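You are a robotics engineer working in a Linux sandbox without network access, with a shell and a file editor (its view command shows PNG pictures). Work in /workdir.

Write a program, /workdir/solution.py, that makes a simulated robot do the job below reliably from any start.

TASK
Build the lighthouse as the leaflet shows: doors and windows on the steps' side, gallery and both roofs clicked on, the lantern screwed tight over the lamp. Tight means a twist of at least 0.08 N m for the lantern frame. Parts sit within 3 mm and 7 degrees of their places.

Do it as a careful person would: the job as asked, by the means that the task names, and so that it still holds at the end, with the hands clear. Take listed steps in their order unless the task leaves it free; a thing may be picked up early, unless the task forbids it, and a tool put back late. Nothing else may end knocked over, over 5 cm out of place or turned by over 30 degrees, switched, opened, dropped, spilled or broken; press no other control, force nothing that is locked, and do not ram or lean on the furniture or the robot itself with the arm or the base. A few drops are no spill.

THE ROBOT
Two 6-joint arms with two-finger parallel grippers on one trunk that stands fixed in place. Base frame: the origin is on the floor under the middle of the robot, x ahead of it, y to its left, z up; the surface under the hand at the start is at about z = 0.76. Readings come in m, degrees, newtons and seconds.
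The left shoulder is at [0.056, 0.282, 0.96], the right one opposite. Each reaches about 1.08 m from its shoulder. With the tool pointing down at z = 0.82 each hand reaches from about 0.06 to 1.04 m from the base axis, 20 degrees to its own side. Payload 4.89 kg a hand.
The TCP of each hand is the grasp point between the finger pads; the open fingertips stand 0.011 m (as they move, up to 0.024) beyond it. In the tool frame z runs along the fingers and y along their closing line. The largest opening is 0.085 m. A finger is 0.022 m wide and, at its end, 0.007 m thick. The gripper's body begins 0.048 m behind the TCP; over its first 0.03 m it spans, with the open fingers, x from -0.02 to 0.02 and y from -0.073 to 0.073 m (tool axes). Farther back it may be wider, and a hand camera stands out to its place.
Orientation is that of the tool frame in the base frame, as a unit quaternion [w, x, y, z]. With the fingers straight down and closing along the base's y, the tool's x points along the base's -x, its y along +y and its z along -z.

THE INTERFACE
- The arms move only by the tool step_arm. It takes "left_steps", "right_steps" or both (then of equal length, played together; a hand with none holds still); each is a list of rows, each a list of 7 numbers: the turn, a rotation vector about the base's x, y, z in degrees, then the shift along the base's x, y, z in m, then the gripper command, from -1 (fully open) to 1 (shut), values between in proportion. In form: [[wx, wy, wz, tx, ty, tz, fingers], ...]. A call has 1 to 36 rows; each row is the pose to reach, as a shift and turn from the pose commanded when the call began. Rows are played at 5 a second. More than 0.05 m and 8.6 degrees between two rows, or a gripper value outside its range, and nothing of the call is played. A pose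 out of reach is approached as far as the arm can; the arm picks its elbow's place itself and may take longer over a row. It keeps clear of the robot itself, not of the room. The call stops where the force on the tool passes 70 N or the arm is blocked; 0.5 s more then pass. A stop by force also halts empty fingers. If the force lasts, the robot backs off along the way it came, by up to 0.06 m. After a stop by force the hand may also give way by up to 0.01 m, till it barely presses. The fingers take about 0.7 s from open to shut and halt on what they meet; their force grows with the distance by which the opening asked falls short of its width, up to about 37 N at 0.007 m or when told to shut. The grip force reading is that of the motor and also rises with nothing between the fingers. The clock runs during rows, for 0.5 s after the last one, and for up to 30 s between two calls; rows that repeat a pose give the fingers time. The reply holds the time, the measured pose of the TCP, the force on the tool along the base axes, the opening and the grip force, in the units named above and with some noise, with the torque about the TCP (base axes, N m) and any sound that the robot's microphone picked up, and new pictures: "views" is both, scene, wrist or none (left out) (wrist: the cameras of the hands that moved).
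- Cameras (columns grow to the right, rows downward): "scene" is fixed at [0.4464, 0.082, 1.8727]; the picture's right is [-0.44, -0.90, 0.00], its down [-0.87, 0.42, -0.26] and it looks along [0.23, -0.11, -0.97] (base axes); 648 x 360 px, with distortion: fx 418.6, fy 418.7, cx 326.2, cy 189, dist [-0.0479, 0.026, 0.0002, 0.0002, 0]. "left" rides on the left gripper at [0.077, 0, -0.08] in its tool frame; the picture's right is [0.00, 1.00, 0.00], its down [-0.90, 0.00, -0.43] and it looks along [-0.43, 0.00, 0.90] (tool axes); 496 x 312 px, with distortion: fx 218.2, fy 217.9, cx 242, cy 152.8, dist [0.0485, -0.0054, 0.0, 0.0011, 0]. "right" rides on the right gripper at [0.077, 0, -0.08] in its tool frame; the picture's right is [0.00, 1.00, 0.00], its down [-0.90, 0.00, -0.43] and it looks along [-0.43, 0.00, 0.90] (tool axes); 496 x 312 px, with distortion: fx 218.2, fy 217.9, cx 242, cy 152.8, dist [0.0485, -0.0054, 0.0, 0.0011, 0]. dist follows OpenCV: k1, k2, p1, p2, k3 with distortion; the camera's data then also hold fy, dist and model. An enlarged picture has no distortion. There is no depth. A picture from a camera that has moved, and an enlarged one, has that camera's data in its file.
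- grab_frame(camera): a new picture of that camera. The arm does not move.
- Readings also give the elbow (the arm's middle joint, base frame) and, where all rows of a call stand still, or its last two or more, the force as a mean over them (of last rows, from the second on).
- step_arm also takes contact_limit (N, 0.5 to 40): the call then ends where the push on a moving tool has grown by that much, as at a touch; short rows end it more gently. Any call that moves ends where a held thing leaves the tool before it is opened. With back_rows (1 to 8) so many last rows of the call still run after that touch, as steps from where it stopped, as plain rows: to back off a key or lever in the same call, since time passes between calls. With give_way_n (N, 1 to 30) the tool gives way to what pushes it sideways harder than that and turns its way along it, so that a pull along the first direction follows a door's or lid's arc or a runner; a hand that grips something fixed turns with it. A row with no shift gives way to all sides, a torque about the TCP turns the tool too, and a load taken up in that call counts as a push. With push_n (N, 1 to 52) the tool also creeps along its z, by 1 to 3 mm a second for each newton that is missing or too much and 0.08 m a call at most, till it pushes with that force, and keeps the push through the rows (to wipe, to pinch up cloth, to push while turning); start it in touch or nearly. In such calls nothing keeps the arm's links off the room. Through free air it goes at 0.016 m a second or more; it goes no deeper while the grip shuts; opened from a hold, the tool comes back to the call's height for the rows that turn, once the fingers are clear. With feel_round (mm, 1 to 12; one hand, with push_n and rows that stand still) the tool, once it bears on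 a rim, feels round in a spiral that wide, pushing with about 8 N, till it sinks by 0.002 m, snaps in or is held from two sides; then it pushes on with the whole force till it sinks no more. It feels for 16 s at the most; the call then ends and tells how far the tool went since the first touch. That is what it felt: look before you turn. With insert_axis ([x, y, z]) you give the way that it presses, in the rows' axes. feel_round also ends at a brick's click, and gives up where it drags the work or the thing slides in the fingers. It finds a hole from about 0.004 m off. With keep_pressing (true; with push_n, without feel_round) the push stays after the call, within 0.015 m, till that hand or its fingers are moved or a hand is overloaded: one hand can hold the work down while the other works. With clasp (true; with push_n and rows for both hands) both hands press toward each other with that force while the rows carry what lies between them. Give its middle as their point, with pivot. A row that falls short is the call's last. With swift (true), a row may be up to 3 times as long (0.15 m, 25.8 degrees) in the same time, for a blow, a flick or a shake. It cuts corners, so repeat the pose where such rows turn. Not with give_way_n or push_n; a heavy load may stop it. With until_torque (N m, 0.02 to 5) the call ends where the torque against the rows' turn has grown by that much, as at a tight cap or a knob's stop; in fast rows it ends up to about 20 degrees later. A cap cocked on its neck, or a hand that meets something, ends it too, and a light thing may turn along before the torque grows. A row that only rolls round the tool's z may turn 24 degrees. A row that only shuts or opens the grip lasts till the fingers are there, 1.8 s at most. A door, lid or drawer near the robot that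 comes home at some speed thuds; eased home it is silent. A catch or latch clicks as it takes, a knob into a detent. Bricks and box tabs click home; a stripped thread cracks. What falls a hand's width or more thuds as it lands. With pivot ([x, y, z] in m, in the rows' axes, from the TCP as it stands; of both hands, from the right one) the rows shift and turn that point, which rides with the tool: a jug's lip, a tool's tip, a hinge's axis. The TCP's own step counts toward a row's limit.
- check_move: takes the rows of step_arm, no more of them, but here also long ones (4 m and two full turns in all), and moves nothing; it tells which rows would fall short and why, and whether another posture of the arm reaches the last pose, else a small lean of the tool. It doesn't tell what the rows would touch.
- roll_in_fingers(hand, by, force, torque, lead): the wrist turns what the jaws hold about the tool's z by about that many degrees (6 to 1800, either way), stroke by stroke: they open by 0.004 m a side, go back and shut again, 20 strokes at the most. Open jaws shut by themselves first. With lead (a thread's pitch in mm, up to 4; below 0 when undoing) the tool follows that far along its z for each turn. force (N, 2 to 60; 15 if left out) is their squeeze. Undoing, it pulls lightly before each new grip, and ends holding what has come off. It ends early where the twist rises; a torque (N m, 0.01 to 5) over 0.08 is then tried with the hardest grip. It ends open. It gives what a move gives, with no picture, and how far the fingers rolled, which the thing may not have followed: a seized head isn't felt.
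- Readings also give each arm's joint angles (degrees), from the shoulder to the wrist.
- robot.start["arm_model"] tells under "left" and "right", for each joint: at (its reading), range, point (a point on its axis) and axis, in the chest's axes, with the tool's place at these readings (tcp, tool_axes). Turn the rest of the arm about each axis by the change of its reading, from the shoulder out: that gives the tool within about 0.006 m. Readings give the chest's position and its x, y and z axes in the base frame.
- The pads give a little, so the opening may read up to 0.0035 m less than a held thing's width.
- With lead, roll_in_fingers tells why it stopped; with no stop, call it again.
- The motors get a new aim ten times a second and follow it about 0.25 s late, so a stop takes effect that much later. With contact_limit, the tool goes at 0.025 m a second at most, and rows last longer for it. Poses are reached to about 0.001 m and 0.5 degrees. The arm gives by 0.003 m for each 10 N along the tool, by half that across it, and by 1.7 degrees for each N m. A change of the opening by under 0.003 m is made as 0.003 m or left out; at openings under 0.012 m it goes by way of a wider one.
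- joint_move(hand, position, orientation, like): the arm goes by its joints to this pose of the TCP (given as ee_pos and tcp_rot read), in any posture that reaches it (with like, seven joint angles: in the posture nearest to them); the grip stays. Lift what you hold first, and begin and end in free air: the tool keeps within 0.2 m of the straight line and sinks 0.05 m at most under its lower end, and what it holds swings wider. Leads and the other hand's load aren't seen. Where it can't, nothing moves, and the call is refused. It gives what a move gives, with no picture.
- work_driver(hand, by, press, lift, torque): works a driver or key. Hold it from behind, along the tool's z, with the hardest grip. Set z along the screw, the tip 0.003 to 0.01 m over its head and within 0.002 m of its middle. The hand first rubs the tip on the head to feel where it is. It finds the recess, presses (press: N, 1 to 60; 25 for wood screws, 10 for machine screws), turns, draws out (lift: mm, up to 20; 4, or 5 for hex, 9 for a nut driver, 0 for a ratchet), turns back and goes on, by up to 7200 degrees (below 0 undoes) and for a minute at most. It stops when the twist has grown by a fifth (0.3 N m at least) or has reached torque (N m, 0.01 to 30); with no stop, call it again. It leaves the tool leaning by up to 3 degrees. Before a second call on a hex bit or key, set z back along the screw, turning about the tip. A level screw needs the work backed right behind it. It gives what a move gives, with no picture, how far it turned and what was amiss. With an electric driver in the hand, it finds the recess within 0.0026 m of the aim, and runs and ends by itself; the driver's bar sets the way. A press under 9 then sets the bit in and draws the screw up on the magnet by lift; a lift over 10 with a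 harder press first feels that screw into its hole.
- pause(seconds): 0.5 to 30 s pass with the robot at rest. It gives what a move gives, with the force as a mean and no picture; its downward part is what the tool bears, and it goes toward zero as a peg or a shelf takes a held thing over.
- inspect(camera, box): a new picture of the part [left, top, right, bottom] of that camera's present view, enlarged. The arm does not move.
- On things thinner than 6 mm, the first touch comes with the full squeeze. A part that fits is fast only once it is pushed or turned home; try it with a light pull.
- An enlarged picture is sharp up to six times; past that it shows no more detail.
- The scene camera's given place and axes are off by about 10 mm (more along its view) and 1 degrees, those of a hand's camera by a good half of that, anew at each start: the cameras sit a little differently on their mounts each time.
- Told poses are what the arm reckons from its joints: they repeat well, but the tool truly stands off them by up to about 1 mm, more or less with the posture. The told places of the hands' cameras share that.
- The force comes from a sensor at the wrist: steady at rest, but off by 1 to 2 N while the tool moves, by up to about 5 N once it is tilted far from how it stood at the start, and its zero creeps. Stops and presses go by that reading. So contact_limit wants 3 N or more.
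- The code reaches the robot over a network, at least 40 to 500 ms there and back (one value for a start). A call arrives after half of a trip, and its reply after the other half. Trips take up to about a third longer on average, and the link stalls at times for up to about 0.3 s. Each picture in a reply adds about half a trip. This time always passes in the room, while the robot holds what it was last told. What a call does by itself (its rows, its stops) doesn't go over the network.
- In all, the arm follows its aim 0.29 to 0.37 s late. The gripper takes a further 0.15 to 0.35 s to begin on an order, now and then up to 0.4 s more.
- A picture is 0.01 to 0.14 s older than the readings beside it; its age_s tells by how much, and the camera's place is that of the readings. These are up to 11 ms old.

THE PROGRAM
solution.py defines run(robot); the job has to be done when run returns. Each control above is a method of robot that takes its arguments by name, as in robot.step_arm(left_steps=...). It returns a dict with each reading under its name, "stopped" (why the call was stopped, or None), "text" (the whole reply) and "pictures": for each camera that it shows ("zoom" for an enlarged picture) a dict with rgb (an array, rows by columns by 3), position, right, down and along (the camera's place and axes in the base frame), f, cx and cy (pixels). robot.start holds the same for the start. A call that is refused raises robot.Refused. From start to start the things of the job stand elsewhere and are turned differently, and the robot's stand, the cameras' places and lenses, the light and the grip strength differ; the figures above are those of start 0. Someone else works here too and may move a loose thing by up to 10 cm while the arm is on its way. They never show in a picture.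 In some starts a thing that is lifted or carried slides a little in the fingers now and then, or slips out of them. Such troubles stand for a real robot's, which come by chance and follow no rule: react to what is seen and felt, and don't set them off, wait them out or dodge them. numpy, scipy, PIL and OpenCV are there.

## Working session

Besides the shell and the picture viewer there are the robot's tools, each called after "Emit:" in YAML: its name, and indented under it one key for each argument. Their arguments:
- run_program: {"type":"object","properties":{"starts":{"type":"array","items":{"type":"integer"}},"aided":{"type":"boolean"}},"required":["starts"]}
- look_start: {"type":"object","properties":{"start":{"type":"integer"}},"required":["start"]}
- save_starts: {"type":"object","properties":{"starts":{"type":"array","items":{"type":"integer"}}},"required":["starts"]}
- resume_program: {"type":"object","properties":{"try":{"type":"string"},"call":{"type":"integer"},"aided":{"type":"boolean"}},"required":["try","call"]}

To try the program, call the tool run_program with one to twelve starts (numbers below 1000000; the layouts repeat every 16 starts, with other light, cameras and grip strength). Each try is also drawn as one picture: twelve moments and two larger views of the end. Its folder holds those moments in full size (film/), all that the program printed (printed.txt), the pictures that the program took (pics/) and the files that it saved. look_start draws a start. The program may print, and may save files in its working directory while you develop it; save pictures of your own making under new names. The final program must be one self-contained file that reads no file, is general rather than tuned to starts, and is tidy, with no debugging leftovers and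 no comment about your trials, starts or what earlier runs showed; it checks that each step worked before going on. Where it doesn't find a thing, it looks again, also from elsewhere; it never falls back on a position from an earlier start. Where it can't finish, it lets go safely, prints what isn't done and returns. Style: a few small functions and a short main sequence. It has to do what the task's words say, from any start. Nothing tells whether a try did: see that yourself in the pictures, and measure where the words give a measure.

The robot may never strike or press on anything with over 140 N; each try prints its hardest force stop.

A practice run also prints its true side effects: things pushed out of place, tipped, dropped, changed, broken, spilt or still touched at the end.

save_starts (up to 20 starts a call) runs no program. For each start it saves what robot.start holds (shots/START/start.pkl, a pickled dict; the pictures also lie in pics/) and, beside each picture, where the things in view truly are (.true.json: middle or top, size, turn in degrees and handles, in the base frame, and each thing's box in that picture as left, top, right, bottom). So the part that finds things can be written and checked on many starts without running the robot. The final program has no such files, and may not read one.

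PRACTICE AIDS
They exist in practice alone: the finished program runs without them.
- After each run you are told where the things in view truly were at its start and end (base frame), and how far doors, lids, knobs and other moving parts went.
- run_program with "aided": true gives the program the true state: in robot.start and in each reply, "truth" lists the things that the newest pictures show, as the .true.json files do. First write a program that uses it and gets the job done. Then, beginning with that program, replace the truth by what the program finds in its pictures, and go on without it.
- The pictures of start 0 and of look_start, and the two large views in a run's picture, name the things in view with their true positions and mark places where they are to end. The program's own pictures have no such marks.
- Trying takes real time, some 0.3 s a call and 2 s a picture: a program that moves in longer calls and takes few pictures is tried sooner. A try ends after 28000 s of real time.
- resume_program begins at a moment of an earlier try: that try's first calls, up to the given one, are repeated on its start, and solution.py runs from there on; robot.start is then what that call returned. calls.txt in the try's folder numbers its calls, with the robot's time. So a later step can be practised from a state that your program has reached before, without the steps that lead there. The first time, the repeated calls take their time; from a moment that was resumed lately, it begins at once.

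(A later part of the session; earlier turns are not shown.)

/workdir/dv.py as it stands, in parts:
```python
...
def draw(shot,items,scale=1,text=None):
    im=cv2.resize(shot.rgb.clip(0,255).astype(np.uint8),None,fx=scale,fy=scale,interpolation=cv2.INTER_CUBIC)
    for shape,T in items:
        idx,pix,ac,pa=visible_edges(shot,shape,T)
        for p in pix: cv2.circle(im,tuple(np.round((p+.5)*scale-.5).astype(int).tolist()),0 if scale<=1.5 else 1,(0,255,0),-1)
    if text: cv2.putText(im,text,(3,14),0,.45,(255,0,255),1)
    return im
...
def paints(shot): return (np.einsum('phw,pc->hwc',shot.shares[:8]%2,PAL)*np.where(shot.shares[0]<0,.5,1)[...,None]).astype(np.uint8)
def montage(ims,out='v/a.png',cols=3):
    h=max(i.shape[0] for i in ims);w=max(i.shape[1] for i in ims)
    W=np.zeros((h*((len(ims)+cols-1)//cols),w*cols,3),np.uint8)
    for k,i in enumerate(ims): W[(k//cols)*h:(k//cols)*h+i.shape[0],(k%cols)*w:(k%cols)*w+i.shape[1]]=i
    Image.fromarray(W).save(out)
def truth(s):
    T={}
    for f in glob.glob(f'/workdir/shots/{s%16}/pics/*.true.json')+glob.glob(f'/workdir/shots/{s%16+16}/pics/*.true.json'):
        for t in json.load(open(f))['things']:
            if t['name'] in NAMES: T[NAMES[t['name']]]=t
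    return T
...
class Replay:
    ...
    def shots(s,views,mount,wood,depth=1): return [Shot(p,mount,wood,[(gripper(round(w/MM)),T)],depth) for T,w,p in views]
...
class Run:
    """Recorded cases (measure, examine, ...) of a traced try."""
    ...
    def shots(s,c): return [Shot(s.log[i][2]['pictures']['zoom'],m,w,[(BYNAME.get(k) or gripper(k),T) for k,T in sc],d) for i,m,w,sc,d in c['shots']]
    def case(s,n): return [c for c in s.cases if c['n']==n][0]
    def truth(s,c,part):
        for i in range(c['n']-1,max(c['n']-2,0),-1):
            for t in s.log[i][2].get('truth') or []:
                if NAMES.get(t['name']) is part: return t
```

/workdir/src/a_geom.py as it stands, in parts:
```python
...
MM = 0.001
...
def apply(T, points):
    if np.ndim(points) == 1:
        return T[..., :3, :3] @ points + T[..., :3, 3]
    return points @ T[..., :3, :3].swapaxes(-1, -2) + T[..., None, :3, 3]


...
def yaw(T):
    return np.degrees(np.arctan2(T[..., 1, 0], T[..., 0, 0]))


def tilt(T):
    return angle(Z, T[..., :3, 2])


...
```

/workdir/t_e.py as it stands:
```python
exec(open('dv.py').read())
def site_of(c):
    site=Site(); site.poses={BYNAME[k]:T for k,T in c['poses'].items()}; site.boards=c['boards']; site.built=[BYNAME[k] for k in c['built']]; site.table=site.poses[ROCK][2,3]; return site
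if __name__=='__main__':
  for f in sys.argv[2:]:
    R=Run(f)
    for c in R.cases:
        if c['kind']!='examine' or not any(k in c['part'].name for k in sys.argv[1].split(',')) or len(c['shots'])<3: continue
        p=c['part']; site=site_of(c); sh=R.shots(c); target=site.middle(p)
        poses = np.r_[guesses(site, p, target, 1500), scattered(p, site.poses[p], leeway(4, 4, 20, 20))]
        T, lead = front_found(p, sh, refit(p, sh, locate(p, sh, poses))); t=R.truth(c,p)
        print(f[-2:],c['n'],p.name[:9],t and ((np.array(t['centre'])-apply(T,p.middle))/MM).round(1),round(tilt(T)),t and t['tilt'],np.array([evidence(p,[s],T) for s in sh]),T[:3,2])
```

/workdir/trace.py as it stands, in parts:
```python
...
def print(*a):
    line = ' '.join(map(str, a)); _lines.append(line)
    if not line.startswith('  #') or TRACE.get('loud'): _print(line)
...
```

Emit:
run_program:
  starts: [16,17,18,19,20,23,24,25,28,29,30,31]
  aided: true

```text
start 16: the program ran to its end; ended at 942 s after 397 calls; force stops 0; side effects: none; picture: runs/014_start16/film.png
truly, at the start (base frame, m): lighthouse rock middle [0.702, 0.063, 0.778], turned 33.0 degrees; brick plinth middle [0.74, 0.389, 0.79], turned -65.0 degrees; wide tower drum middle [0.735, 0.285, 0.801], turned -121.0 degrees; middle tower drum middle [0.638, 0.277, 0.801], turned -159.0 degrees; narrow tower drum middle [0.648, 0.496, 0.8], turned -102.0 degrees; little lamp middle [0.657, -0.347, 0.787], turned 44.0 degrees; cottage middle [0.735, -0.408, 0.788], turned 125.0 degrees; gallery middle [0.718, -0.148, 0.782], turned 119.0 degrees; lantern frame middle [0.812, -0.393, 0.787], turned -173.0 degrees; pointed lantern roof middle [0.734, -0.221, 0.787], turned 16.0 degrees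; cottage roof middle [0.727, -0.32, 0.781], turned 157.0 degrees; lighthouse parts board middle [0.708, -0.285, 0.764], turned -88.0 degrees; lighthouse parts board middle [0.696, 0.363, 0.764], turned -91.0 degrees
truly, at the end (base frame, m): lighthouse rock middle [0.702, 0.063, 0.778], turned 33.0 degrees; brick plinth middle [0.667, 0.043, 0.805], turned 37.0 degrees; wide tower drum middle [0.667, 0.043, 0.846], turned 36.0 degrees; middle tower drum middle [0.666, 0.043, 0.898], turned 35.0 degrees; narrow tower drum middle [0.666, 0.043, 0.949], turned 31.0 degrees; cottage middle [0.739, 0.089, 0.803], turned 33.0 degrees; gallery middle [0.666, 0.043, 0.983], turned -166.0 degrees; lantern frame middle [0.666, 0.043, 1.008], turned 12.0 degrees; pointed lantern roof middle [0.666, 0.043, 1.038], turned 93.0 degrees; cottage roof middle [0.739, 0.089, 0.827], turned -147.0 degrees; lighthouse parts board middle [0.696, 0.363, 0.764], turned -91.0 degrees; side plate middle [0.68, -0.69, 0.77], turned -90.0 degrees
The lamp: it is not where it was seen.
The lantern frame: it does not sit as it should.
Trying again: the drums stay twisted.
The lighthouse is built.

start 17: the program ran to its end; ended at 972 s after 344 calls; force stops 0; side effects: none; picture: runs/014_start17/film.png
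truly, at the start (base frame, m): lighthouse rock middle [0.637, -0.028, 0.778], turned 178.0 degrees; brick plinth middle [0.672, 0.366, 0.79], turned 129.0 degrees; wide tower drum middle [0.628, 0.141, 0.801], turned 105.0 degrees; middle tower drum middle [0.565, 0.226, 0.801], turned 53.0 degrees; narrow tower drum middle [0.457, 0.317, 0.778], turned -76.0 degrees; little lamp middle [0.678, -0.196, 0.787], turned -52.0 degrees; cottage middle [0.63, -0.209, 0.788], turned -81.0 degrees; gallery middle [0.535, -0.139, 0.778], turned 92.0 degrees; lantern frame middle [0.595, -0.35, 0.787], turned 61.0 degrees; pointed lantern roof middle [0.643, -0.455, 0.787], turned 95.0 degrees; cottage roof middle [0.507, -0.408, 0.781], turned 115.0 degrees; lighthouse parts board middle [0.615, -0.305, 0.764], turned -90.0 degrees; lighthouse parts board middle [0.626, 0.27, 0.764], turned -95.0 degrees; striped menu card middle [0.827, -0.454, 0.799], turned -121.0 degrees; wrapped whale biscuit middle [0.904, -0.485, 0.831], turned -119.0 degrees; leaflet middle [0.88, -0.02, 0.893], turned -90.0 degrees
truly, at the end (base frame, m): lighthouse rock middle [0.637, -0.028, 0.778], turned 178.0 degrees; brick plinth middle [0.677, -0.031, 0.805], turned 178.0 degrees; wide tower drum middle [0.677, -0.031, 0.846], turned 178.0 degrees; middle tower drum middle [0.677, -0.031, 0.898], turned 178.0 degrees; narrow tower drum middle [0.677, -0.032, 0.949], turned 180.0 degrees; little lamp middle [0.678, -0.196, 0.787], turned -52.0 degrees; cottage middle [0.592, -0.027, 0.803], turned 178.0 degrees; gallery middle [0.677, -0.032, 0.983], turned 57.0 degrees; lantern frame middle [0.595, -0.35, 0.787], turned 61.0 degrees; pointed lantern roof middle [0.643, -0.455, 0.787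], turned 95.0 degrees; cottage roof middle [0.592, -0.027, 0.827], turned 178.0 degrees; lighthouse parts board middle [0.615, -0.305, 0.764], turned -90.0 degrees; lighthouse parts board middle [0.626, 0.27, 0.764], turned -95.0 degrees; side plate middle [0.58, 0.74, 0.77], turned -90.0 degrees; striped menu card middle [0.827, -0.454, 0.799], turned -121.0 degrees; leaflet middle [0.88, -0.02, 0.893], turned -90.0 degrees
The middle drum: the middle drum is not where it should be.
The lamp: it is not to be seen.
The lamp: it is not to be seen.
The lamp: it is not to be seen.
The lamp: it is not to be seen.
The lamp: it is not to be seen.
The lamp: it is not to be seen.
DEV ABORT

start 18: the program ran to its end; ended at 778 s after 301 calls; force stops 0; side effects: none; picture: runs/014_start18/film.png
truly, at the start (base frame, m): lighthouse rock middle [0.684, 0.013, 0.778], turned 1.0 degrees; brick plinth middle [0.535, 0.199, 0.787], turned 141.0 degrees; wide tower drum middle [0.612, 0.466, 0.801], turned 100.0 degrees; middle tower drum middle [0.702, 0.37, 0.801], turned -35.0 degrees; narrow tower drum middle [0.563, 0.295, 0.8], turned 40.0 degrees; little lamp middle [0.567, -0.301, 0.787], turned 138.0 degrees; cottage middle [0.705, -0.317, 0.788], turned -3.0 degrees; gallery middle [0.657, -0.117, 0.782], turned 92.0 degrees; lantern frame middle [0.538, -0.347, 0.787], turned -33.0 degrees; pointed lantern roof middle [0.653, -0.231, 0.787], turned -118.0 degrees; cottage roof middle [0.623, -0.395, 0.781], turned -6.0 degrees; lighthouse parts board middle [0.646, -0.262, 0.764], turned -93.0 degrees; striped menu card middle [0.877, -0.404, 0.799], turned -121.0 degrees; lighthouse parts board middle [0.664, 0.35, 0.764], turned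 -88.0 degrees
truly, at the end (base frame, m): lighthouse rock middle [0.684, 0.013, 0.778], turned 1.0 degrees; brick plinth middle [0.645, 0.014, 0.805], turned 1.0 degrees; wide tower drum middle [0.645, 0.014, 0.846], turned 1.0 degrees; middle tower drum middle [0.645, 0.013, 0.898], turned 1.0 degrees; narrow tower drum middle [0.646, 0.013, 0.949], turned 1.0 degrees; little lamp middle [0.567, -0.301, 0.787], turned 138.0 degrees; cottage middle [0.729, 0.017, 0.803], turned 1.0 degrees; gallery middle [0.646, 0.013, 0.983], turned -99.0 degrees; lantern frame middle [0.538, -0.347, 0.787], turned -33.0 degrees; pointed lantern roof middle [0.653, -0.231, 0.787], turned -118.0 degrees; cottage roof middle [0.729, 0.017, 0.827], turned 1.0 degrees; lighthouse parts board middle [0.646, -0.262, 0.764], turned -93.0 degrees; lighthouse parts board middle [0.664, 0.35, 0.764], turned -88.0 degrees; striped menu card middle [0.877, -0.404, 0.799], turned -121.0 degrees
The lamp: it is not where it was seen.
The lamp: it is not to be seen.
The lamp: it is not to be seen.
The lamp: it is not to be seen.
The lamp: it is not to be seen.
The lamp: it is not to be seen.
The lamp: it is not to be seen.
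DEV ABORT

start 19: the program ran to its end; ended at 873 s after 338 calls; force stops 0; side effects: none; picture: runs/014_start19/film.png
truly, at the start (base frame, m): lighthouse rock middle [0.772, -0.071, 0.778], turned -95.0 degrees; brick plinth middle [0.726, 0.297, 0.79], turned -16.0 degrees; wide tower drum middle [0.714, 0.09, 0.798], turned -123.0 degrees; middle tower drum middle [0.762, 0.191, 0.801], turned 109.0 degrees; narrow tower drum middle [0.739, 0.465, 0.778], turned -2.0 degrees; little lamp middle [0.6, -0.483, 0.787], turned -89.0 degrees; cottage middle [0.801, -0.446, 0.788], turned 168.0 degrees; gallery middle [0.593, -0.283, 0.782], turned -74.0 degrees; lantern frame middle [0.695, -0.245, 0.787], turned -103.0 degrees; pointed lantern roof middle [0.805, -0.329, 0.787], turned -34.0 degrees; cottage roof middle [0.582, -0.403, 0.78], turned 1.0 degrees; lighthouse parts board middle [0.71, -0.361, 0.764], turned -90.0 degrees; lighthouse parts board middle [0.737, 0.259, 0.764], turned -89.0 degrees
truly, at the end (base frame, m): lighthouse rock middle [0.772, -0.071, 0.778], turned -95.0 degrees; brick plinth middle [0.778, -0.031, 0.805], turned -95.0 degrees; wide tower drum middle [0.778, -0.031, 0.846], turned -95.0 degrees; middle tower drum middle [0.779, -0.03, 0.898], turned -95.0 degrees; narrow tower drum middle [0.778, -0.03, 0.949], turned -95.0 degrees; little lamp middle [0.6, -0.483, 0.787], turned -89.0 degrees; cottage middle [0.769, -0.116, 0.803], turned -95.0 degrees; gallery middle [0.778, -0.03, 0.983], turned -16.0 degrees; lantern frame middle [0.695, -0.245, 0.787], turned -103.0 degrees; pointed lantern roof middle [0.805, -0.329, 0.787], turned -34.0 degrees; cottage roof middle [0.769, -0.116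, 0.827], turned -95.0 degrees; lighthouse parts board middle [0.737, 0.259, 0.764], turned -89.0 degrees; striped menu card middle [0.944, 0.306, 0.802], turned -55.0 degrees; wrapped whale biscuit middle [0.897, 0.497, 0.813], turned -54.0 degrees; wrapped whale biscuit middle [0.969, 0.401, 0.831], turned -53.0 degrees; wrapped lifebuoy biscuit middle [0.966, 0.4, 0.813], turned -55.0 degrees
The narrow drum: it is not where it was seen.
The lamp: it is not to be seen.
The lamp: it is not to be seen.
The lamp: it is not where it was seen.
The lamp: it is not to be seen.
The lamp: it is not to be seen.
The lamp: it is not to be seen.
DEV ABORT

start 20: the program ran to its end; ended at 1093 s after 440 calls; force stops 0; side effects: none; picture: runs/014_start20/film.png
truly, at the start (base frame, m): lighthouse rock middle [0.67, -0.017, 0.778], turned 23.0 degrees; brick plinth middle [0.641, 0.155, 0.79], turned 102.0 degrees; wide tower drum middle [0.619, 0.294, 0.801], turned -141.0 degrees; middle tower drum middle [0.661, 0.4, 0.801], turned -55.0 degrees; narrow tower drum middle [0.74, 0.431, 0.8], turned -154.0 degrees; little lamp middle [0.611, -0.375, 0.787], turned -66.0 degrees; cottage middle [0.753, -0.43, 0.788], turned 88.0 degrees; gallery middle [0.746, -0.247, 0.782], turned 140.0 degrees; lantern frame middle [0.651, -0.168, 0.787], turned -76.0 degrees; pointed lantern roof middle [0.556, -0.192, 0.787], turned 1.0 degrees; cottage roof middle [0.556, -0.458, 0.779], turned 4.0 degrees; lighthouse parts board middle [0.655, -0.299, 0.764], turned -94.0 degrees; lighthouse parts board middle [0.682, 0.305, 0.764], turned -90.0 degrees; striped menu card middle [0.877, -0.454, 0.799], turned -121.0 degrees
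truly, at the end (base frame, m): lighthouse rock middle [0.67, -0.017, 0.778], turned 23.0 degrees; brick plinth middle [0.632, -0.031, 0.805], turned 21.0 degrees; wide tower drum middle [0.632, -0.031, 0.846], turned 25.0 degrees; middle tower drum middle [0.632, -0.031, 0.898], turned 25.0 degrees; narrow tower drum middle [0.632, -0.031, 0.949], turned 23.0 degrees; cottage middle [0.71, 0.002, 0.803], turned 23.0 degrees; gallery middle [0.632, -0.031, 0.983], turned -113.0 degrees; lantern frame middle [0.632, -0.031, 1.008], turned -47.0 degrees; pointed lantern roof middle [0.632, -0.031, 1.038], turned 29.0 degrees; cottage roof middle [0.71, 0.002, 0.827], turned -157.0 degrees; lighthouse parts board middle [0.655, -0.299, 0.764], turned -94.0 degrees; lighthouse parts board middle [0.682, 0.305, 0.764], turned -90.0 degrees; side plate middle [0.63, 0.74, 0.77], turned -90.0 degrees; side plate middle [0.63, -0.74, 0.77], turned -90.0 degrees
The cottage: the cottage is not where it should be.
The gallery: it is not where it was seen.
The gallery: it is not where it was seen.
The gallery: it is not where it was seen.
The lantern frame: it does not sit as it should.
The pointed roof: it is not where it was seen.
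Not done: lamp.

start 23: the program ran to its end; ended at 1152 s after 530 calls; force stops 0; side effects: none; picture: runs/014_start23/film.png
truly, at the start (base frame, m): lighthouse rock middle [0.817, -0.048, 0.778], turned -93.0 degrees; brick plinth middle [0.788, 0.364, 0.79], turned 101.0 degrees; wide tower drum middle [0.783, 0.158, 0.801], turned -81.0 degrees; middle tower drum middle [0.686, 0.178, 0.801], turned -140.0 degrees; narrow tower drum middle [0.764, 0.273, 0.8], turned 61.0 degrees; little lamp middle [0.779, -0.308, 0.787], turned -155.0 degrees; cottage middle [0.632, -0.445, 0.787], turned -171.0 degrees; gallery middle [0.802, -0.222, 0.782], turned -139.0 degrees; lantern frame middle [0.837, -0.549, 0.776], turned -7.0 degrees; pointed lantern roof middle [0.643, -0.271, 0.787], turned 96.0 degrees; cottage roof middle [0.732, -0.406, 0.781], turned 166.0 degrees; lighthouse parts board middle [0.757, -0.36, 0.764], turned -88.0 degrees; lighthouse parts board middle [0.738, 0.286, 0.764], turned -90.0 degrees
truly, at the end (base frame, m): lighthouse rock middle [0.817, -0.048, 0.778], turned -93.0 degrees; brick plinth middle [0.821, -0.008, 0.805], turned -96.0 degrees; wide tower drum middle [0.821, -0.008, 0.846], turned -92.0 degrees; middle tower drum middle [0.821, -0.008, 0.898], turned -92.0 degrees; narrow tower drum middle [0.821, -0.008, 0.949], turned -95.0 degrees; little lamp middle [0.821, -0.008, 1.002], turned -128.0 degrees; cottage middle [0.817, -0.092, 0.803], turned -93.0 degrees; gallery middle [0.821, -0.008, 0.983], turned -138.0 degrees; lantern frame middle [0.821, -0.008, 1.008], turned -25.0 degrees; pointed lantern roof middle [0.821, -0.008, 1.038], turned 103.0 degrees; cottage roof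 middle [0.817, -0.092, 0.827], turned 87.0 degrees
The wide drum: the wide drum is not where it should be.
The wide drum: something was in the way.
The wide drum: something was in the way.
The wide drum: something was in the way.
The wide drum: it slipped out of the fingers.
The lantern frame: it does not get tight.
Not done: lamp.

start 24: the program ran to its end; ended at 1142 s after 463 calls; force stops 0; side effects: none; picture: runs/014_start24/film.png
truly, at the start (base frame, m): lighthouse rock middle [0.666, 0.152, 0.778], turned -92.0 degrees; brick plinth middle [0.637, 0.455, 0.79], turned 115.0 degrees; wide tower drum middle [0.539, 0.402, 0.801], turned -133.0 degrees; middle tower drum middle [0.617, 0.551, 0.801], turned -53.0 degrees; narrow tower drum middle [0.523, 0.324, 0.8], turned -70.0 degrees; little lamp middle [0.559, -0.126, 0.787], turned 168.0 degrees; cottage middle [0.571, -0.306, 0.788], turned 156.0 degrees; gallery middle [0.66, -0.289, 0.782], turned 18.0 degrees; lantern frame middle [0.581, -0.044, 0.787], turned -30.0 degrees; pointed lantern roof middle [0.643, 0.01, 0.785], turned 93.0 degrees; cottage roof middle [0.526, -0.201, 0.781], turned 23.0 degrees; lighthouse parts board middle [0.59, -0.154, 0.764], turned -90.0 degrees; striped menu card middle [0.827, -0.304, 0.799], turned -121.0 degrees; lighthouse parts board middle [0.6, 0.436, 0.764], turned -86.0 degrees; wrapped whale biscuit middle [0.904, -0.335, 0.831], turned -119.0 degrees; wrapped whale biscuit middle [0.904, -0.335, 0.813], turned -119.0 degrees
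truly, at the end (base frame, m): lighthouse rock middle [0.666, 0.152, 0.778], turned -92.0 degrees; brick plinth middle [0.669, 0.192, 0.805], turned -95.0 degrees; wide tower drum middle [0.669, 0.192, 0.846], turned -92.0 degrees; middle tower drum middle [0.67, 0.192, 0.898], turned -91.0 degrees; narrow tower drum middle [0.67, 0.192, 0.949], turned -94.0 degrees; cottage middle [0.666, 0.107, 0.803], turned -92.0 degrees; gallery middle [0.67, 0.192, 0.983], turned 35.0 degrees; lantern frame middle [0.67, 0.192, 1.008], turned -31.0 degrees; pointed lantern roof middle [0.67, 0.192, 1.038], turned 42.0 degrees; cottage roof middle [0.666, 0.107, 0.827], turned -92.0 degrees; lighthouse parts board middle [0.6, 0.436, 0.764], turned -86.0 degrees; side plate middle [0.58, -0.59, 0.77], turned -90.0 degrees
The gallery: it is not where it was seen.
The lantern frame: it does not get tight.
The lighthouse is built.

start 25: the program ran to its end; ended at 1027 s after 410 calls; force stops 0; side effects: none; picture: runs/014_start25/film.png
truly, at the start (base frame, m): lighthouse rock middle [0.624, 0.084, 0.778], turned 77.0 degrees; brick plinth middle [0.537, 0.252, 0.79], turned 135.0 degrees; wide tower drum middle [0.578, 0.373, 0.801], turned 52.0 degrees; middle tower drum middle [0.628, 0.539, 0.801], turned -172.0 degrees; narrow tower drum middle [0.526, 0.534, 0.8], turned 158.0 degrees; little lamp middle [0.518, -0.221, 0.787], turned -43.0 degrees; cottage middle [0.679, -0.31, 0.788], turned 63.0 degrees; gallery middle [0.521, -0.135, 0.782], turned -145.0 degrees; lantern frame middle [0.599, -0.115, 0.787], turned -83.0 degrees; pointed lantern roof middle [0.598, -0.375, 0.783], turned -166.0 degrees; cottage roof middle [0.662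, -0.091, 0.781], turned -82.0 degrees; lighthouse parts board middle [0.615, 0.405, 0.764], turned -90.0 degrees; lighthouse parts board middle [0.615, -0.205, 0.764], turned -90.0 degrees; striped menu card middle [0.827, -0.354, 0.799], turned -121.0 degrees; striped menu card middle [0.844, 0.456, 0.802], turned -55.0 degrees; wrapped whale biscuit middle [0.904, -0.385, 0.831], turned -119.0 degrees
truly, at the end (base frame, m): lighthouse rock middle [0.624, 0.084, 0.778], turned 77.0 degrees; brick plinth middle [0.613, 0.046, 0.805], turned 75.0 degrees; wide tower drum middle [0.613, 0.046, 0.846], turned 78.0 degrees; middle tower drum middle [0.614, 0.046, 0.898], turned 79.0 degrees; narrow tower drum middle [0.614, 0.046, 0.949], turned 75.0 degrees; cottage middle [0.633, 0.128, 0.803], turned 77.0 degrees; gallery middle [0.614, 0.046, 0.983], turned -126.0 degrees; lantern frame middle [0.614, 0.046, 1.008], turned -107.0 degrees; pointed lantern roof middle [0.614, 0.046, 1.038], turned 15.0 degrees; cottage roof middle [0.633, 0.128, 0.827], turned -103.0 degrees; lighthouse parts board middle [0.615, 0.405, 0.764], turned -90.0 degrees; side plate middle [0.58, -0.64, 0.77], turned -90.0 degrees
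The narrow drum: it slipped out of the fingers.
The pointed roof: the pointed roof is not where it should be.
The pointed roof: it has moved.
The pointed roof: the pointed roof is not where it should be.
The lighthouse is built.

start 28: the program ran to its end; ended at 795 s after 301 calls; force stops 0; side effects: none; picture: runs/014_start28/film.png
truly, at the start (base frame, m): lighthouse rock middle [0.77, 0.033, 0.778], turned -89.0 degrees; brick plinth middle [0.761, 0.406, 0.79], turned 121.0 degrees; wide tower drum middle [0.752, 0.281, 0.801], turned -4.0 degrees; middle tower drum middle [0.641, 0.182, 0.801], turned 169.0 degrees; narrow tower drum middle [0.596, 0.329, 0.8], turned -3.0 degrees; little lamp middle [0.829, -0.171, 0.787], turned 127.0 degrees; cottage middle [0.668, -0.316, 0.788], turned -83.0 degrees; gallery middle [0.758, -0.143, 0.78], turned 167.0 degrees; lantern frame middle [0.644, -0.205, 0.787], turned 39.0 degrees; pointed lantern roof middle [0.735, -0.305, 0.787], turned -63.0 degrees; cottage roof middle [0.597, -0.297, 0.781], turned -76.0 degrees; lighthouse parts board middle [0.715, -0.305, 0.764], turned -90.0 degrees; striped menu card middle [0.927, -0.454, 0.799], turned -121.0 degrees; lighthouse parts board middle [0.715, 0.305, 0.764], turned -90.0 degrees; wrapped whale biscuit middle [1.004, -0.485, 0.831], turned -119.0 degrees; wrapped whale biscuit middle [1.004, -0.485, 0.813], turned -119.0 degrees
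truly, at the end (base frame, m): lighthouse rock middle [0.77, 0.033, 0.778], turned -89.0 degrees; brick plinth middle [0.771, 0.073, 0.805], turned -89.0 degrees; wide tower drum middle [0.771, 0.073, 0.846], turned -89.0 degrees; middle tower drum middle [0.771, 0.073, 0.898], turned -89.0 degrees; narrow tower drum middle [0.772, 0.073, 0.949], turned -89.0 degrees; little lamp middle [0.829, -0.171, 0.787], turned 127.0 degrees; cottage middle [0.773, -0.013, 0.803], turned -89.0 degrees; gallery middle [0.772, 0.073, 0.983], turned 132.0 degrees; lantern frame middle [0.644, -0.205, 0.787], turned 39.0 degrees; pointed lantern roof middle [0.735, -0.305, 0.787], turned -63.0 degrees; cottage roof middle [0.773, -0.013, 0.827], turned -90.0 degrees; lighthouse parts board middle [0.715, 0.305, 0.764], turned -90.0 degrees; wrapped whale biscuit middle [0.897, 0.547, 0.813], turned -54.0 degrees; wrapped whale biscuit middle [0.9, 0.547, 0.795], turned -56.0 degrees; wrapped whale biscuit middle [0.969, 0.451, 0.831], turned -53.0 degrees; striped menu card middle [0.944, 0.356, 0.802], turned -55.0 degrees
The lamp: it is not to be seen.
The lamp: it is not to be seen.
The lamp: it is not to be seen.
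The lamp: it is not to be seen.
The lamp: it is not to be seen.
The lamp: it is not to be seen.
The lamp: it is not to be seen.
DEV ABORT

start 29: the program ran to its end; ended at 794 s after 305 calls; force stops 0; side effects: none; picture: runs/014_start29/film.png
truly, at the start (base frame, m): lighthouse rock middle [0.646, 0.005, 0.778], turned -62.0 degrees; brick plinth middle [0.574, 0.44, 0.79], turned -1.0 degrees; wide tower drum middle [0.651, 0.171, 0.801], turned -91.0 degrees; middle tower drum middle [0.562, 0.367, 0.801], turned 3.0 degrees; narrow tower drum middle [0.673, 0.313, 0.8], turned 146.0 degrees; little lamp middle [0.812, -0.279, 0.768], turned -90.0 degrees; cottage middle [0.704, -0.441, 0.788], turned 31.0 degrees; gallery middle [0.679, -0.183, 0.782], turned -173.0 degrees; lantern frame middle [0.724, -0.248, 0.787], turned -153.0 degrees; pointed lantern roof middle [0.757, -0.178, 0.787], turned 41.0 degrees; cottage roof middle [0.549, -0.368, 0.781], turned -99.0 degrees; lighthouse parts board middle [0.665, -0.305, 0.764], turned -90.0 degrees; lighthouse parts board middle [0.652, 0.309, 0.764], turned -88.0 degrees; striped menu card middle [0.877, -0.454, 0.799], turned -121.0 degrees; wrapped lifebuoy biscuit middle [0.894, -0.587, 0.831], turned -119.0 degrees; wrapped lifebuoy biscuit middle [0.895, -0.586, 0.813], turned -122.0 degrees
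truly, at the end (base frame, m): lighthouse rock middle [0.646, 0.005, 0.778], turned -62.0 degrees; brick plinth middle [0.629, 0.041, 0.805], turned -62.0 degrees; wide tower drum middle [0.629, 0.041, 0.846], turned -62.0 degrees; middle tower drum middle [0.629, 0.041, 0.898], turned -62.0 degrees; narrow tower drum middle [0.629, 0.041, 0.949], turned -62.0 degrees; little lamp middle [0.812, -0.279, 0.768], turned -90.0 degrees; cottage middle [0.669, -0.033, 0.803], turned -62.0 degrees; gallery middle [0.629, 0.041, 0.983], turned -153.0 degrees; lantern frame middle [0.724, -0.248, 0.787], turned -153.0 degrees; pointed lantern roof middle [0.757, -0.178, 0.787], turned 41.0 degrees; cottage roof middle [0.669, -0.033, 0.827], turned -62.0 degrees; lighthouse parts board middle [0.652, 0.309, 0.764], turned -88.0 degrees; wrapped whale biscuit middle [0.847, 0.547, 0.813], turned -54.0 degrees; wrapped whale biscuit middle [0.85, 0.547, 0.795], turned -56.0 degrees; striped menu card middle [0.894, 0.356, 0.802], turned -55.0 degrees; lighthouse parts board middle [0.665, -0.305, 0.764], turned -90.0 degrees
The lamp: it is not to be seen.
The lamp: it is not to be seen.
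The lamp: it is not to be seen.
The lamp: it is not to be seen.
The lamp: it is not to be seen.
The lamp: it is not to be seen.
The lamp: it is not to be seen.
DEV ABORT

start 30: the program ran to its end; ended at 813 s after 303 calls; force stops 0; side effects: none; picture: runs/014_start30/film.png
truly, at the start (base frame, m): lighthouse rock middle [0.728, -0.049, 0.778], turned 46.0 degrees; brick plinth middle [0.754, 0.407, 0.79], turned -98.0 degrees; wide tower drum middle [0.607, 0.291, 0.801], turned -68.0 degrees; middle tower drum middle [0.619, 0.374, 0.801], turned 30.0 degrees; narrow tower drum middle [0.599, 0.208, 0.8], turned -178.0 degrees; little lamp middle [0.567, -0.479, 0.768], turned 90.0 degrees; cottage middle [0.729, -0.376, 0.788], turned 6.0 degrees; gallery middle [0.749, -0.292, 0.782], turned -23.0 degrees; lantern frame middle [0.624, -0.231, 0.787], turned 140.0 degrees; pointed lantern roof middle [0.641, -0.386, 0.787], turned 41.0 degrees; cottage roof middle [0.69, -0.492, 0.781], turned 124.0 degrees; lighthouse parts board middle [0.715, 0.255, 0.764], turned -90.0 degrees; lighthouse parts board middle [0.714, -0.351, 0.764], turned -90.0 degrees; striped menu card middle [0.927, -0.504, 0.799], turned -121.0 degrees
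truly, at the end (base frame, m): lighthouse rock middle [0.728, -0.049, 0.778], turned 46.0 degrees; brick plinth middle [0.699, -0.077, 0.805], turned 46.0 degrees; wide tower drum middle [0.699, -0.077, 0.846], turned 46.0 degrees; middle tower drum middle [0.7, -0.077, 0.898], turned 46.0 degrees; narrow tower drum middle [0.7, -0.077, 0.949], turned 46.0 degrees; little lamp middle [0.567, -0.479, 0.768], turned 90.0 degrees; cottage middle [0.759, -0.015, 0.803], turned 46.0 degrees; gallery middle [0.7, -0.077, 0.983], turned 99.0 degrees; lantern frame middle [0.624, -0.231, 0.787], turned 140.0 degrees; pointed lantern roof middle [0.641, -0.386, 0.787], turned 41.0 degrees; cottage roof middle [0.759, -0.015, 0.827], turned 46.0 degrees; lighthouse parts board middle [0.715, 0.255, 0.764], turned -90.0 degrees; wrapped whale biscuit middle [0.897, 0.497, 0.813], turned -54.0 degrees; striped menu card middle [0.944, 0.306, 0.802], turned -55.0 degrees; wrapped whale biscuit middle [0.969, 0.401, 0.831], turned -53.0 degrees; wrapped lifebuoy biscuit middle [0.966, 0.4, 0.813], turned -55.0 degrees
The lamp: it is not to be seen.
The lamp: it is not to be seen.
The lamp: it is not to be seen.
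The lamp: it is not to be seen.
The lamp: it is not to be seen.
The lamp: it is not to be seen.
The lamp: it is not to be seen.
DEV ABORT

start 31: the program ran to its end; ended at 1128 s after 392 calls; force stops 0; side effects: none; picture: runs/014_start31/film.png
truly, at the start (base frame, m): lighthouse rock middle [0.722, 0.009, 0.778], turned -97.0 degrees; brick plinth middle [0.712, 0.457, 0.79], turned -15.0 degrees; wide tower drum middle [0.648, 0.24, 0.801], turned -113.0 degrees; middle tower drum middle [0.68, 0.16, 0.801], turned -179.0 degrees; narrow tower drum middle [0.556, 0.432, 0.8], turned -73.0 degrees; little lamp middle [0.673, -0.32, 0.787], turned -149.0 degrees; cottage middle [0.745, -0.274, 0.788], turned 131.0 degrees; gallery middle [0.68, -0.142, 0.779], turned 80.0 degrees; lantern frame middle [0.506, -0.303, 0.776], turned -103.0 degrees; pointed lantern roof middle [0.567, -0.472, 0.784], turned -83.0 degrees; cottage roof middle [0.573, -0.389, 0.781], turned -161.0 degrees; lighthouse parts board middle [0.665, -0.305, 0.764], turned -90.0 degrees; lighthouse parts board middle [0.665, 0.305, 0.764], turned -90.0 degrees; striped menu card middle [0.877, -0.454, 0.799], turned -121.0 degrees; leaflet middle [0.93, -0.02, 0.893], turned -90.0 degrees; striped menu card middle [0.894, 0.356, 0.802], turned -55.0 degrees
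truly, at the end (base frame, m): lighthouse rock middle [0.722, 0.009, 0.778], turned -97.0 degrees; brick plinth middle [0.728, 0.048, 0.805], turned -101.0 degrees; wide tower drum middle [0.728, 0.048, 0.846], turned -97.0 degrees; middle tower drum middle [0.728, 0.048, 0.898], turned -95.0 degrees; narrow tower drum middle [0.728, 0.048, 0.949], turned -99.0 degrees; cottage middle [0.718, -0.035, 0.803], turned -97.0 degrees; gallery middle [0.728, 0.048, 0.983], turned 65.0 degrees; lantern frame middle [0.728, 0.048, 1.008], turned -122.0 degrees; pointed lantern roof middle [0.728, 0.048, 1.038], turned -34.0 degrees; cottage roof middle [0.718, -0.035, 0.827], turned -97.0 degrees; lighthouse parts board middle [0.665, 0.305, 0.764], turned -90.0 degrees; lighthouse parts board middle [0.665, -0.305, 0.764], turned -90.0 degrees; side plate middle [0.63, -0.74, 0.77], turned -90.0 degrees; side plate middle [0.63, 0.74, 0.77], turned -90.0 degrees
The gallery: it is not where it was seen.
The gallery: it is not where it was seen.
The lighthouse is built.
```

```bash
cd /workdir
for s in 23 24; do echo == $s; sed -n '/examine lantern/,/examine pointed/p' runs/014_start$s/trace.txt | awk '/swing [0-9]/{next} /swing -/{n++; if (n%6!=1 && $0!~/stopped/) next} {print}' | cut -c1-125 | sed 's/  */ /g' | grep -v "measure \(wide\|middle\|narrow\)" | tail -42; done
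```

```text
== 23
 #278 examine lantern frame [ 840. -530.5 776.3] yaw -7.4 tilt 90.0 lead/ev [ inf 0.54 0.6 0.62]
 #281 measure lanter d [ 0.2 -0.17 0.1 ] [ 0. -0. 0.24] 0.72
 #283 grasp w 32.8 [ 39.63 -4.95 -97.59] off [0.09 0.27 0.15]
 #287 measure lanter d [0.19 0.37 1.34] [ 0. -0.04 0.15] 0.63
 #289 touch_down [-0.62 -0.09 0.4 ] F [0.5, 0.3, 1.4]
 #297 examine lantern frame [ 751.3 -465.4 769.6] yaw -96.2 tilt 0.1 lead/ev [ inf 0.63 0.63 0.65]
 #300 measure lanter d [ 0.18 -0.23 0.02] [ 0. -0. -0.06] 0.82
 #302 grasp w 31.7 [ 7.74 -1.09 -96.5 ] off [-0.2 0.31 -0.55]
 #306 measure lanter d [-0.13 0.39 0.44] [-0.01 0.03 0.27] 0.84
 #307 measure galler d [ 0.27 -0.09 -0. ] [-0. 0. -0.] 0.70
 #311 line_up [-0.13 0.65 0.13] [-0.15 -0.06 -0.24]
 #312 touch_down [-0.33 0.65 5.43] F [-0.6, 0.7, 0.5]
 #313 press 6 [-0.58 0.55 5.34] F [-0.2, 0.6, 5.5] 
 #317 swing -35 z 995.6 M [-0.12, 0.02, 0.03] F [-0.3, 0.2, 3.5] 
 #341 swing -35 z 994.6 M [-0.06, -0.04, 0.04] F [-0.1, 1.9, 3.6] 
 #365 swing -40 z 994.1 M [0.01, -0.21, 0.07] F [-1.0, 1.2, 2.6] 
 #389 swing -35 z 994.1 M [-0.24, -0.12, 0.01] F [-0.2, 0.4, 4.3] 
 #413 swing -35 z 994.1 M [0.0, 0.03, 0.0] F [-0.9, 1.5, 3.9] 
 #437 swing -40 z 993.4 M [-0.16, 0.03, 0.02] F [-0.1, 0.5, 4.7] 
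The lantern frame: it does not get tight.
 #449 examine lantern frame [820.9 -7.1 991.2] yaw -10.0 tilt 0.2 lead/ev [ inf 0.54 0.52 0.51]
 #452 measure lanter d [-0.63 -0.72 0.11] [-0. 0. 0.16] 0.76
 #454 grasp w 32.8 [ -4.97 -6.01 140.41] off [0.57 0.12 0.59]
 #475 swing -45 z 990.7 M [-0.02, -0.21, 0.09] F [-0.7, -0.1, 2.8] stopped in row 6 (left hand): the torque grew by the amou
 #479 swing -50 z 990.6 M [-0.07, -0.1, 0.09] F [-1.1, -0.3, 1.1] stopped in row 3 (left hand): the torque grew by the amoun
 #482 measure lanter d [-0.27 -0.16 0.85] [0.13 0.04 0.62] 0.79
 #485 measure galler d [-1.12 -0.61 -0.03] [ 0. -0. -0.] 0.60
 #488 twists [ -7.52 -11.67 -14.66]
 #491 measure galler d [-2.43 0.09 -0.08] [-0. -0. 0.29] 0.64
 #493 grasp w 54.7 [ -7.22 -3.35 116.32] off [ 0.06 -0.12 0.32]
 #500 measure galler d [ 0.2 0.04 -0.25] [ 0. -0. -0.] 0.64
 #503 twists [-0.15 0.4 -2.04]
 #510 examine pointed roof [ 643.5 -270.6 769.6] yaw -85.0 tilt 0.4 lead/ev [ inf 0.52 0.53 0.55]
== 24
 #256 examine lantern frame [580.9 -43.6 769.4] yaw 1.4 tilt 0.1 lead/ev [ inf 0.68 0.68 0.67]
 #259 measure lanter d [-0.07 0.23 -0.06] [0. 0. 0.14] 0.83
 #261 grasp w 32.7 [ -2.2 -7.94 166.65] off [-0.31 -0.24 0.4 ]
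 #264 measure lanter d [-0.23 0.01 -0.02] [-0.13 0.22 -0.27] 0.83
 #265 measure galler d [-0.42 -0.06 -0. ] [-0. 0. 0.] 0.65
 #269 line_up [-0.02 0.05 0.53] [ 0.01 0.15 -0.08]
 #270 touch_down [-0.02 0.25 4.83] F [-0.4, 0.3, 1.2]
 #271 press 6 [0.03 0.27 4.64] F [-0.3, 0.3, 5.6] 
 #275 swing -40 z 994.5 M [0.0, -0.05, 0.04] F [-0.9, -0.7, 4.1] 
 #299 swing -40 z 993.3 M [0.01, -0.07, 0.04] F [-0.4, -0.8, 3.0] 
 #319 swing -40 z 992.5 M [0.04, -0.13, 0.05] F [-1.5, -0.1, 1.5] stopped in row 6 (right hand): the torque grew by the amou
 #323 swing -45 z 992.6 M [0.13, -0.15, 0.07] F [-0.9, -2.3, 3.4] 
 #347 swing -45 z 993.0 M [-0.14, -0.07, 0.05] F [0.1, -1.1, 4.9] 
 #371 swing -40 z 992.8 M [-0.03, 0.03, 0.04] F [-0.8, -0.5, 3.1] 
 #395 swing -45 z 992.2 M [0.11, -0.17, 0.07] F [-0.8, -1.3, 1.6] stopped in row 4 (right hand): the torque grew by the amou
The lantern frame: it does not get tight.
 #405 examine lantern frame [668.8 191.4 990.7] yaw -29.9 tilt 0.1 lead/ev [ inf 0.54 0.53 0.57]
 #408 measure lanter d [-0.19 0.66 0.05] [0. 0. 0.15] 0.80
 #410 grasp w 32.4 [-0.17 0.19 29.8 ] off [-0.28 0.3 -0.14]
 #411 swing -159 z 990.7 M [0.1, 0.04, 0.12] F [0.8, -0.8, 0.5] stopped in row 3 (left hand): the torque grew by the amount 
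 #412 swing -159 z 990.7 M [0.05, -0.02, 0.14] F [0.4, -0.6, 0.7] stopped in row 3 (left hand): the torque grew by the amoun
 #415 measure lanter d [-0.11 -0.13 0.85] [ 0.09 -0.06 0.48] 0.81
 #417 measure galler d [-1.34 -0.82 0.79] [ 0. -0. -0.] 0.62
 #420 twists [ -7.32 -10.78 -14.44]
 #423 measure galler d [-1.48 -0.27 0.08] [-0. -0. -0.42] 0.67
 #425 grasp w 54.0 [ -0.14 -0.08 -33.61] off [ 0.37 0.5 -0.49]
 #431 measure galler d [-0.37 -0.43 0.63] [0. 0. 0.] 0.62
 #434 twists [-0.04 1.38 -2.86]
 #442 examine pointed roof [643.1 2.3 768.8] yaw 127.2 tilt 25.2 lead/ev [ inf 0.52 0.55 0.53]
```

```bash
cd /workdir && sed -n '/examine wide/,/examine middle/p' runs/014_start23/trace.txt | cut -c1-130 | sed 's/  */ /g' | head -24; echo; grep -h "examine FAILED\|measure FAILED" runs/014_start{16,18,19,20,24,25,31}/trace.txt | cut -c1-120| sed 's/  */ /g'; echo; grep -h -B3 "does not sit\|it has moved" runs/014_start{16,20,25}/trace.txt | grep measure| cut -c1-120; grep twists runs/014_start{16,20,25,31}/trace.txt | cut -c14-; export OMP_NUM_THREADS=1;  python t_e.py gallery 014_start20 014_start24 014_start31
```

```text
 #120 examine wide drum [783.4 159.7 769. ] yaw -83.2 tilt 0.4 lead/ev [67.44 0.49 0.48 0.54]
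 #123 measure wide d d [-0.41 0.42 0.03] [0. 0. 1.13] 0.56
 #125 grasp w 49.7 [ 0.76 0.51 67.83] off [ 0.35 -0.78 0.5 ]
 #128 measure FAILED the wide drum is not where it should be [0.05 0.08 0.07 0.26 0.08 0.26]
The wide drum: the wide drum is not where it should be.
 #131 measure FAILED the wide drum is not where it should be [0.09 0.1 0.1 0.14 0.1 0.1 ]
The wide drum: something was in the way.
 #135 measure FAILED the wide drum is not where it should be [0.09 0.1 0.1 0.14 0.11 0.11]
The wide drum: something was in the way.
 #139 measure FAILED the wide drum is not where it should be [0.08 0.08 0.08 0.16 0.1 0.1 ]
The wide drum: something was in the way.
The wide drum: it slipped out of the fingers.
 #148 assign wide d:0.40[68 33]/1 middle:0.34[68 18]/2 narrow:0.34[76 28]/1 galler:0.34[ 81 -22]/16 lamp:0.40[ 78 -31]/3 lanter:0
 #154 examine wide drum [677.3 329.6 769.1] yaw 129.9 tilt 0.2 lead/ev [54.11 0.48 0.52 0.42]
 #157 measure wide d d [ 0.49 0.35 -0.01] [ 0. -0. 0.68] 0.67
 #159 grasp w 50.0 [ 0.01 -0.26 -49.44] off [0.46 0.48 0.29]
 #163 measure wide d d [-0.2 1.22 0.71] [ 0.15 0.14 -0.05] 0.57
 #164 measure plinth d [-2.44 0.24 -0. ] [0. 0. 0.] 0.55
 #168 line_up [-0.23 0.42 -0.99] [-0.08 0.01 -0.17]
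 #169 touch_down [ 0.17 -0.08 10.31] F [0.0, -0.6, 0.5]
 #170 press 6 [-0.03 0.12 0.11] F [-1.0, -0.4, 5.7] 
 #173 measure wide d d [-0.31 0.62 0.01] [0.48 0.03 0.5 ] 0.67
 #179 examine middle drum [685.6 178.8 769.3] yaw -142.2 tilt 0.2 lead/ev [29.31 0.47 0.5 0.46]

 #220 examine FAILED it is not where it was seen [ 0.11 0.06 0.02 -0.01 0.09 0.08]
 #221 examine FAILED it is not where it was seen [0.12 0.07 0.14 0.07 0.13 0.09]
 #168 examine FAILED it is not where it was seen [0.08 0.08 0.05 0.07 0.12 0.24]
 #297 examine FAILED it is not where it was seen [0.1 0.03 0.15 0.06 0.12 0.08]
 #55 measure FAILED the cottage is not where it should be [0.2 0.3 0.2 0.39 0.3 0.3 ]
 #213 examine FAILED it is not where it was seen [0.15 0.19 0.04 0.16 0.1 0.15]
 #233 examine FAILED it is not where it was seen [0.22 0.2 0.12 0.16 0.17 0.19]
 #253 examine FAILED it is not where it was seen [0.22 0.25 0.11 0.16 0.18 0.21]
 #400 examine FAILED it is not where it was seen [ 0.14 -0.08 0.38 0.41 0.27 0.21]
 #195 examine FAILED it is not where it was seen [0.16 0.04 0.12 0.08 0.14 0.1 ]
 #332 measure FAILED the pointed roof is not where it should be [0.22 0.23 0.23 0.27 0.23 0.23]
 #372 measure FAILED the pointed roof is not where it should be [0.14 0.15 0.16 0.11 0.17 0.17]
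 #193 examine FAILED it is not where it was seen [0.21 0.24 0.14 0.14 0.16 0.2 ]
 #212 examine FAILED it is not where it was seen [0.16 0.05 0.14 0.1 0.23 0.2 ]

  #305 measure lanter d [-0.7  -2.84  0.19] [ 0.17  0.02 -1.2 ] 0.81
  #367 measure lanter d [ 0.94 -1.5   0.98] [-0.04  0.28  0.21] 0.79
  #356 measure pointe d [ 2.33 -4.2   1.93] [-17.44 -12.89   4.85] 0.60
t16/trace.txt:  #316 twists [ -6.88 -11.51 -15.4 ]
t16/trace.txt:  #330 twists [  2.41   1.56 -22.47]
t16/trace.txt:  #344 twists [ 7.89 10.38  6.97]
t16/trace.txt:  #358 twists [ 5.57  4.76 -0.15]
t16/trace.txt:  #372 twists [ 3.41  2.43 -2.07]
t20/trace.txt:  #379 twists [ -6.78 -10.8  -15.74]
t20/trace.txt:  #393 twists [ 2.07  1.78 -0.26]
t25/trace.txt:  #308 twists [ -6.63 -10.48 -14.6 ]
t25/trace.txt:  #322 twists [ 1.38  0.75 -1.79]
t31/trace.txt:  #351 twists [ -6.81 -10.01 -14.51]
t31/trace.txt:  #365 twists [ 0.36  1.52 -2.34]
20 213 gallery [-112.9 -317.8   12.8] 167 0 [0.19 0.17 0.15] [ 0.22 -0.06 -0.97]
20 233 gallery [-101.   260.5   -6.1] 163 0 [0.19 0.14 0.23] [ 0.08 -0.28 -0.96]
20 253 gallery [-115.6  210.4   15.3] 159 0 [0.25 0.17 0.18] [ 0.02  0.35 -0.93]
20 273 gallery [-0.3  0.4 -1.5] 0 0 [0.47 0.4  0.48] [ 0.01 -0.    1.  ]
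24 195 gallery [ 380.7 -417.1    9.4] 168 0 [0.01 0.09 0.13] [ 0.19  0.09 -0.98]
24 207 gallery [ 0.1 -0.7 -1.8] 0 0 [0.51 0.5  0.48] [0. 0. 1.]
31 193 gallery [-173.5  344.8   11.6] 165 29 [0.22 0.18 0.22] [ 0.26 -0.05 -0.96]
31 212 gallery [-144.3 -741.9  -31.9] 115 29 [0.04 0.13 0.1 ] [-0.34  0.84 -0.42]
31 231 gallery [-0.5 -1.4 -2.8] 29 29 [0.44 0.46 0.54] [-0.01  0.48  0.88]
```

```bash
cd /workdir && export OMP_NUM_THREADS=1; cat > t_v.py <<'E'
exec(open('dv.py').read())
ims=[]
for a in sys.argv[1:]:
    f,ns=a.split(':'); R=Run(f)
    for n in ns.split(','):
        c=R.case(int(n)); p=c['part']; t=p and R.truth(c,p)
        for sh in R.shots(c):
            T=c['args'][1] if c['kind']=='measure' else c['after'].get(p.name) if p else None
            ims+=[draw(sh,[(p,T)] if T is not None else [],1,f'{f} {n}')[:,60:-60]]+[paints(sh)[:,60:-60]]*('PAINT' in os.environ)
        print(a,n,t and T is not None and ((np.array(t['centre'])-apply(T,p.middle))/MM).round(),t and (t['tilt'],t['yaw']),T is not None and (round(tilt(T)),round(yaw(T))))
montage(ims,cols=int(os.environ.get('COLS',3)))
E
python t_v.py 014_start23:128,131 014_start20:55 014_start25:332,356,372; sed -n '/examine pointed/,$p' runs/014_start25/trace.txt | cut -c1-130 | sed 's/  */ /g' | head -12
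```

```text
014_start23:128,131 128 [ -1.  -0. -30.] (0, -91.0) (0, -93)
014_start23:128,131 131 [ -1.   0. -30.] (1, 155.0) (0, 153)
014_start20:55 55 [ -0.  -0. -14.] (1, 23.0) (0, 23)
014_start25:332,356,372 332 [-12.   0.  12.] (17, -166.0) (92, 65)
014_start25:332,356,372 356 [-1.  2.  3.] (17, -166.0) (37, -5)
014_start25:332,356,372 372 [-10.  -3.  12.] (17, -166.0) (111, -66)
 #329 examine pointed roof [ 592.3 -367.4 772. ] yaw 65.0 tilt 92.2 lead/ev [ inf 0.26 0.32 0.27]
 #332 measure FAILED the pointed roof is not where it should be [0.22 0.23 0.23 0.27 0.23 0.23]
 #332 grasp FAILED the pointed roof is not where it should be [0.22 0.23 0.23 0.27 0.23 0.23]
The pointed roof: the pointed roof is not where it should be.
 #338 assign pointe:0.34[ 60 -36]/65
 #345 assign pointe:0.34[ 60 -36]/65
 #352 examine pointed roof [ 596. -365.8 765.4] yaw -5.4 tilt 37.0 lead/ev [ inf 0.41 0.33 0.28]
 #356 measure pointe d [ 2.33 -4.2 1.93] [-17.44 -12.89 4.85] 0.60
 #356 grasp FAILED it has moved [0.3 0.29 0.3 0.6 0.3 0.6 ]
The pointed roof: it has moved.
 #363 assign pointe:0.37[ 59 -36]/86
 #369 examine pointed roof [ 590.4 -370.3 777.3] yaw -66.0 tilt 111.2 lead/ev [ inf 0.27 0.33 0.34]
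```

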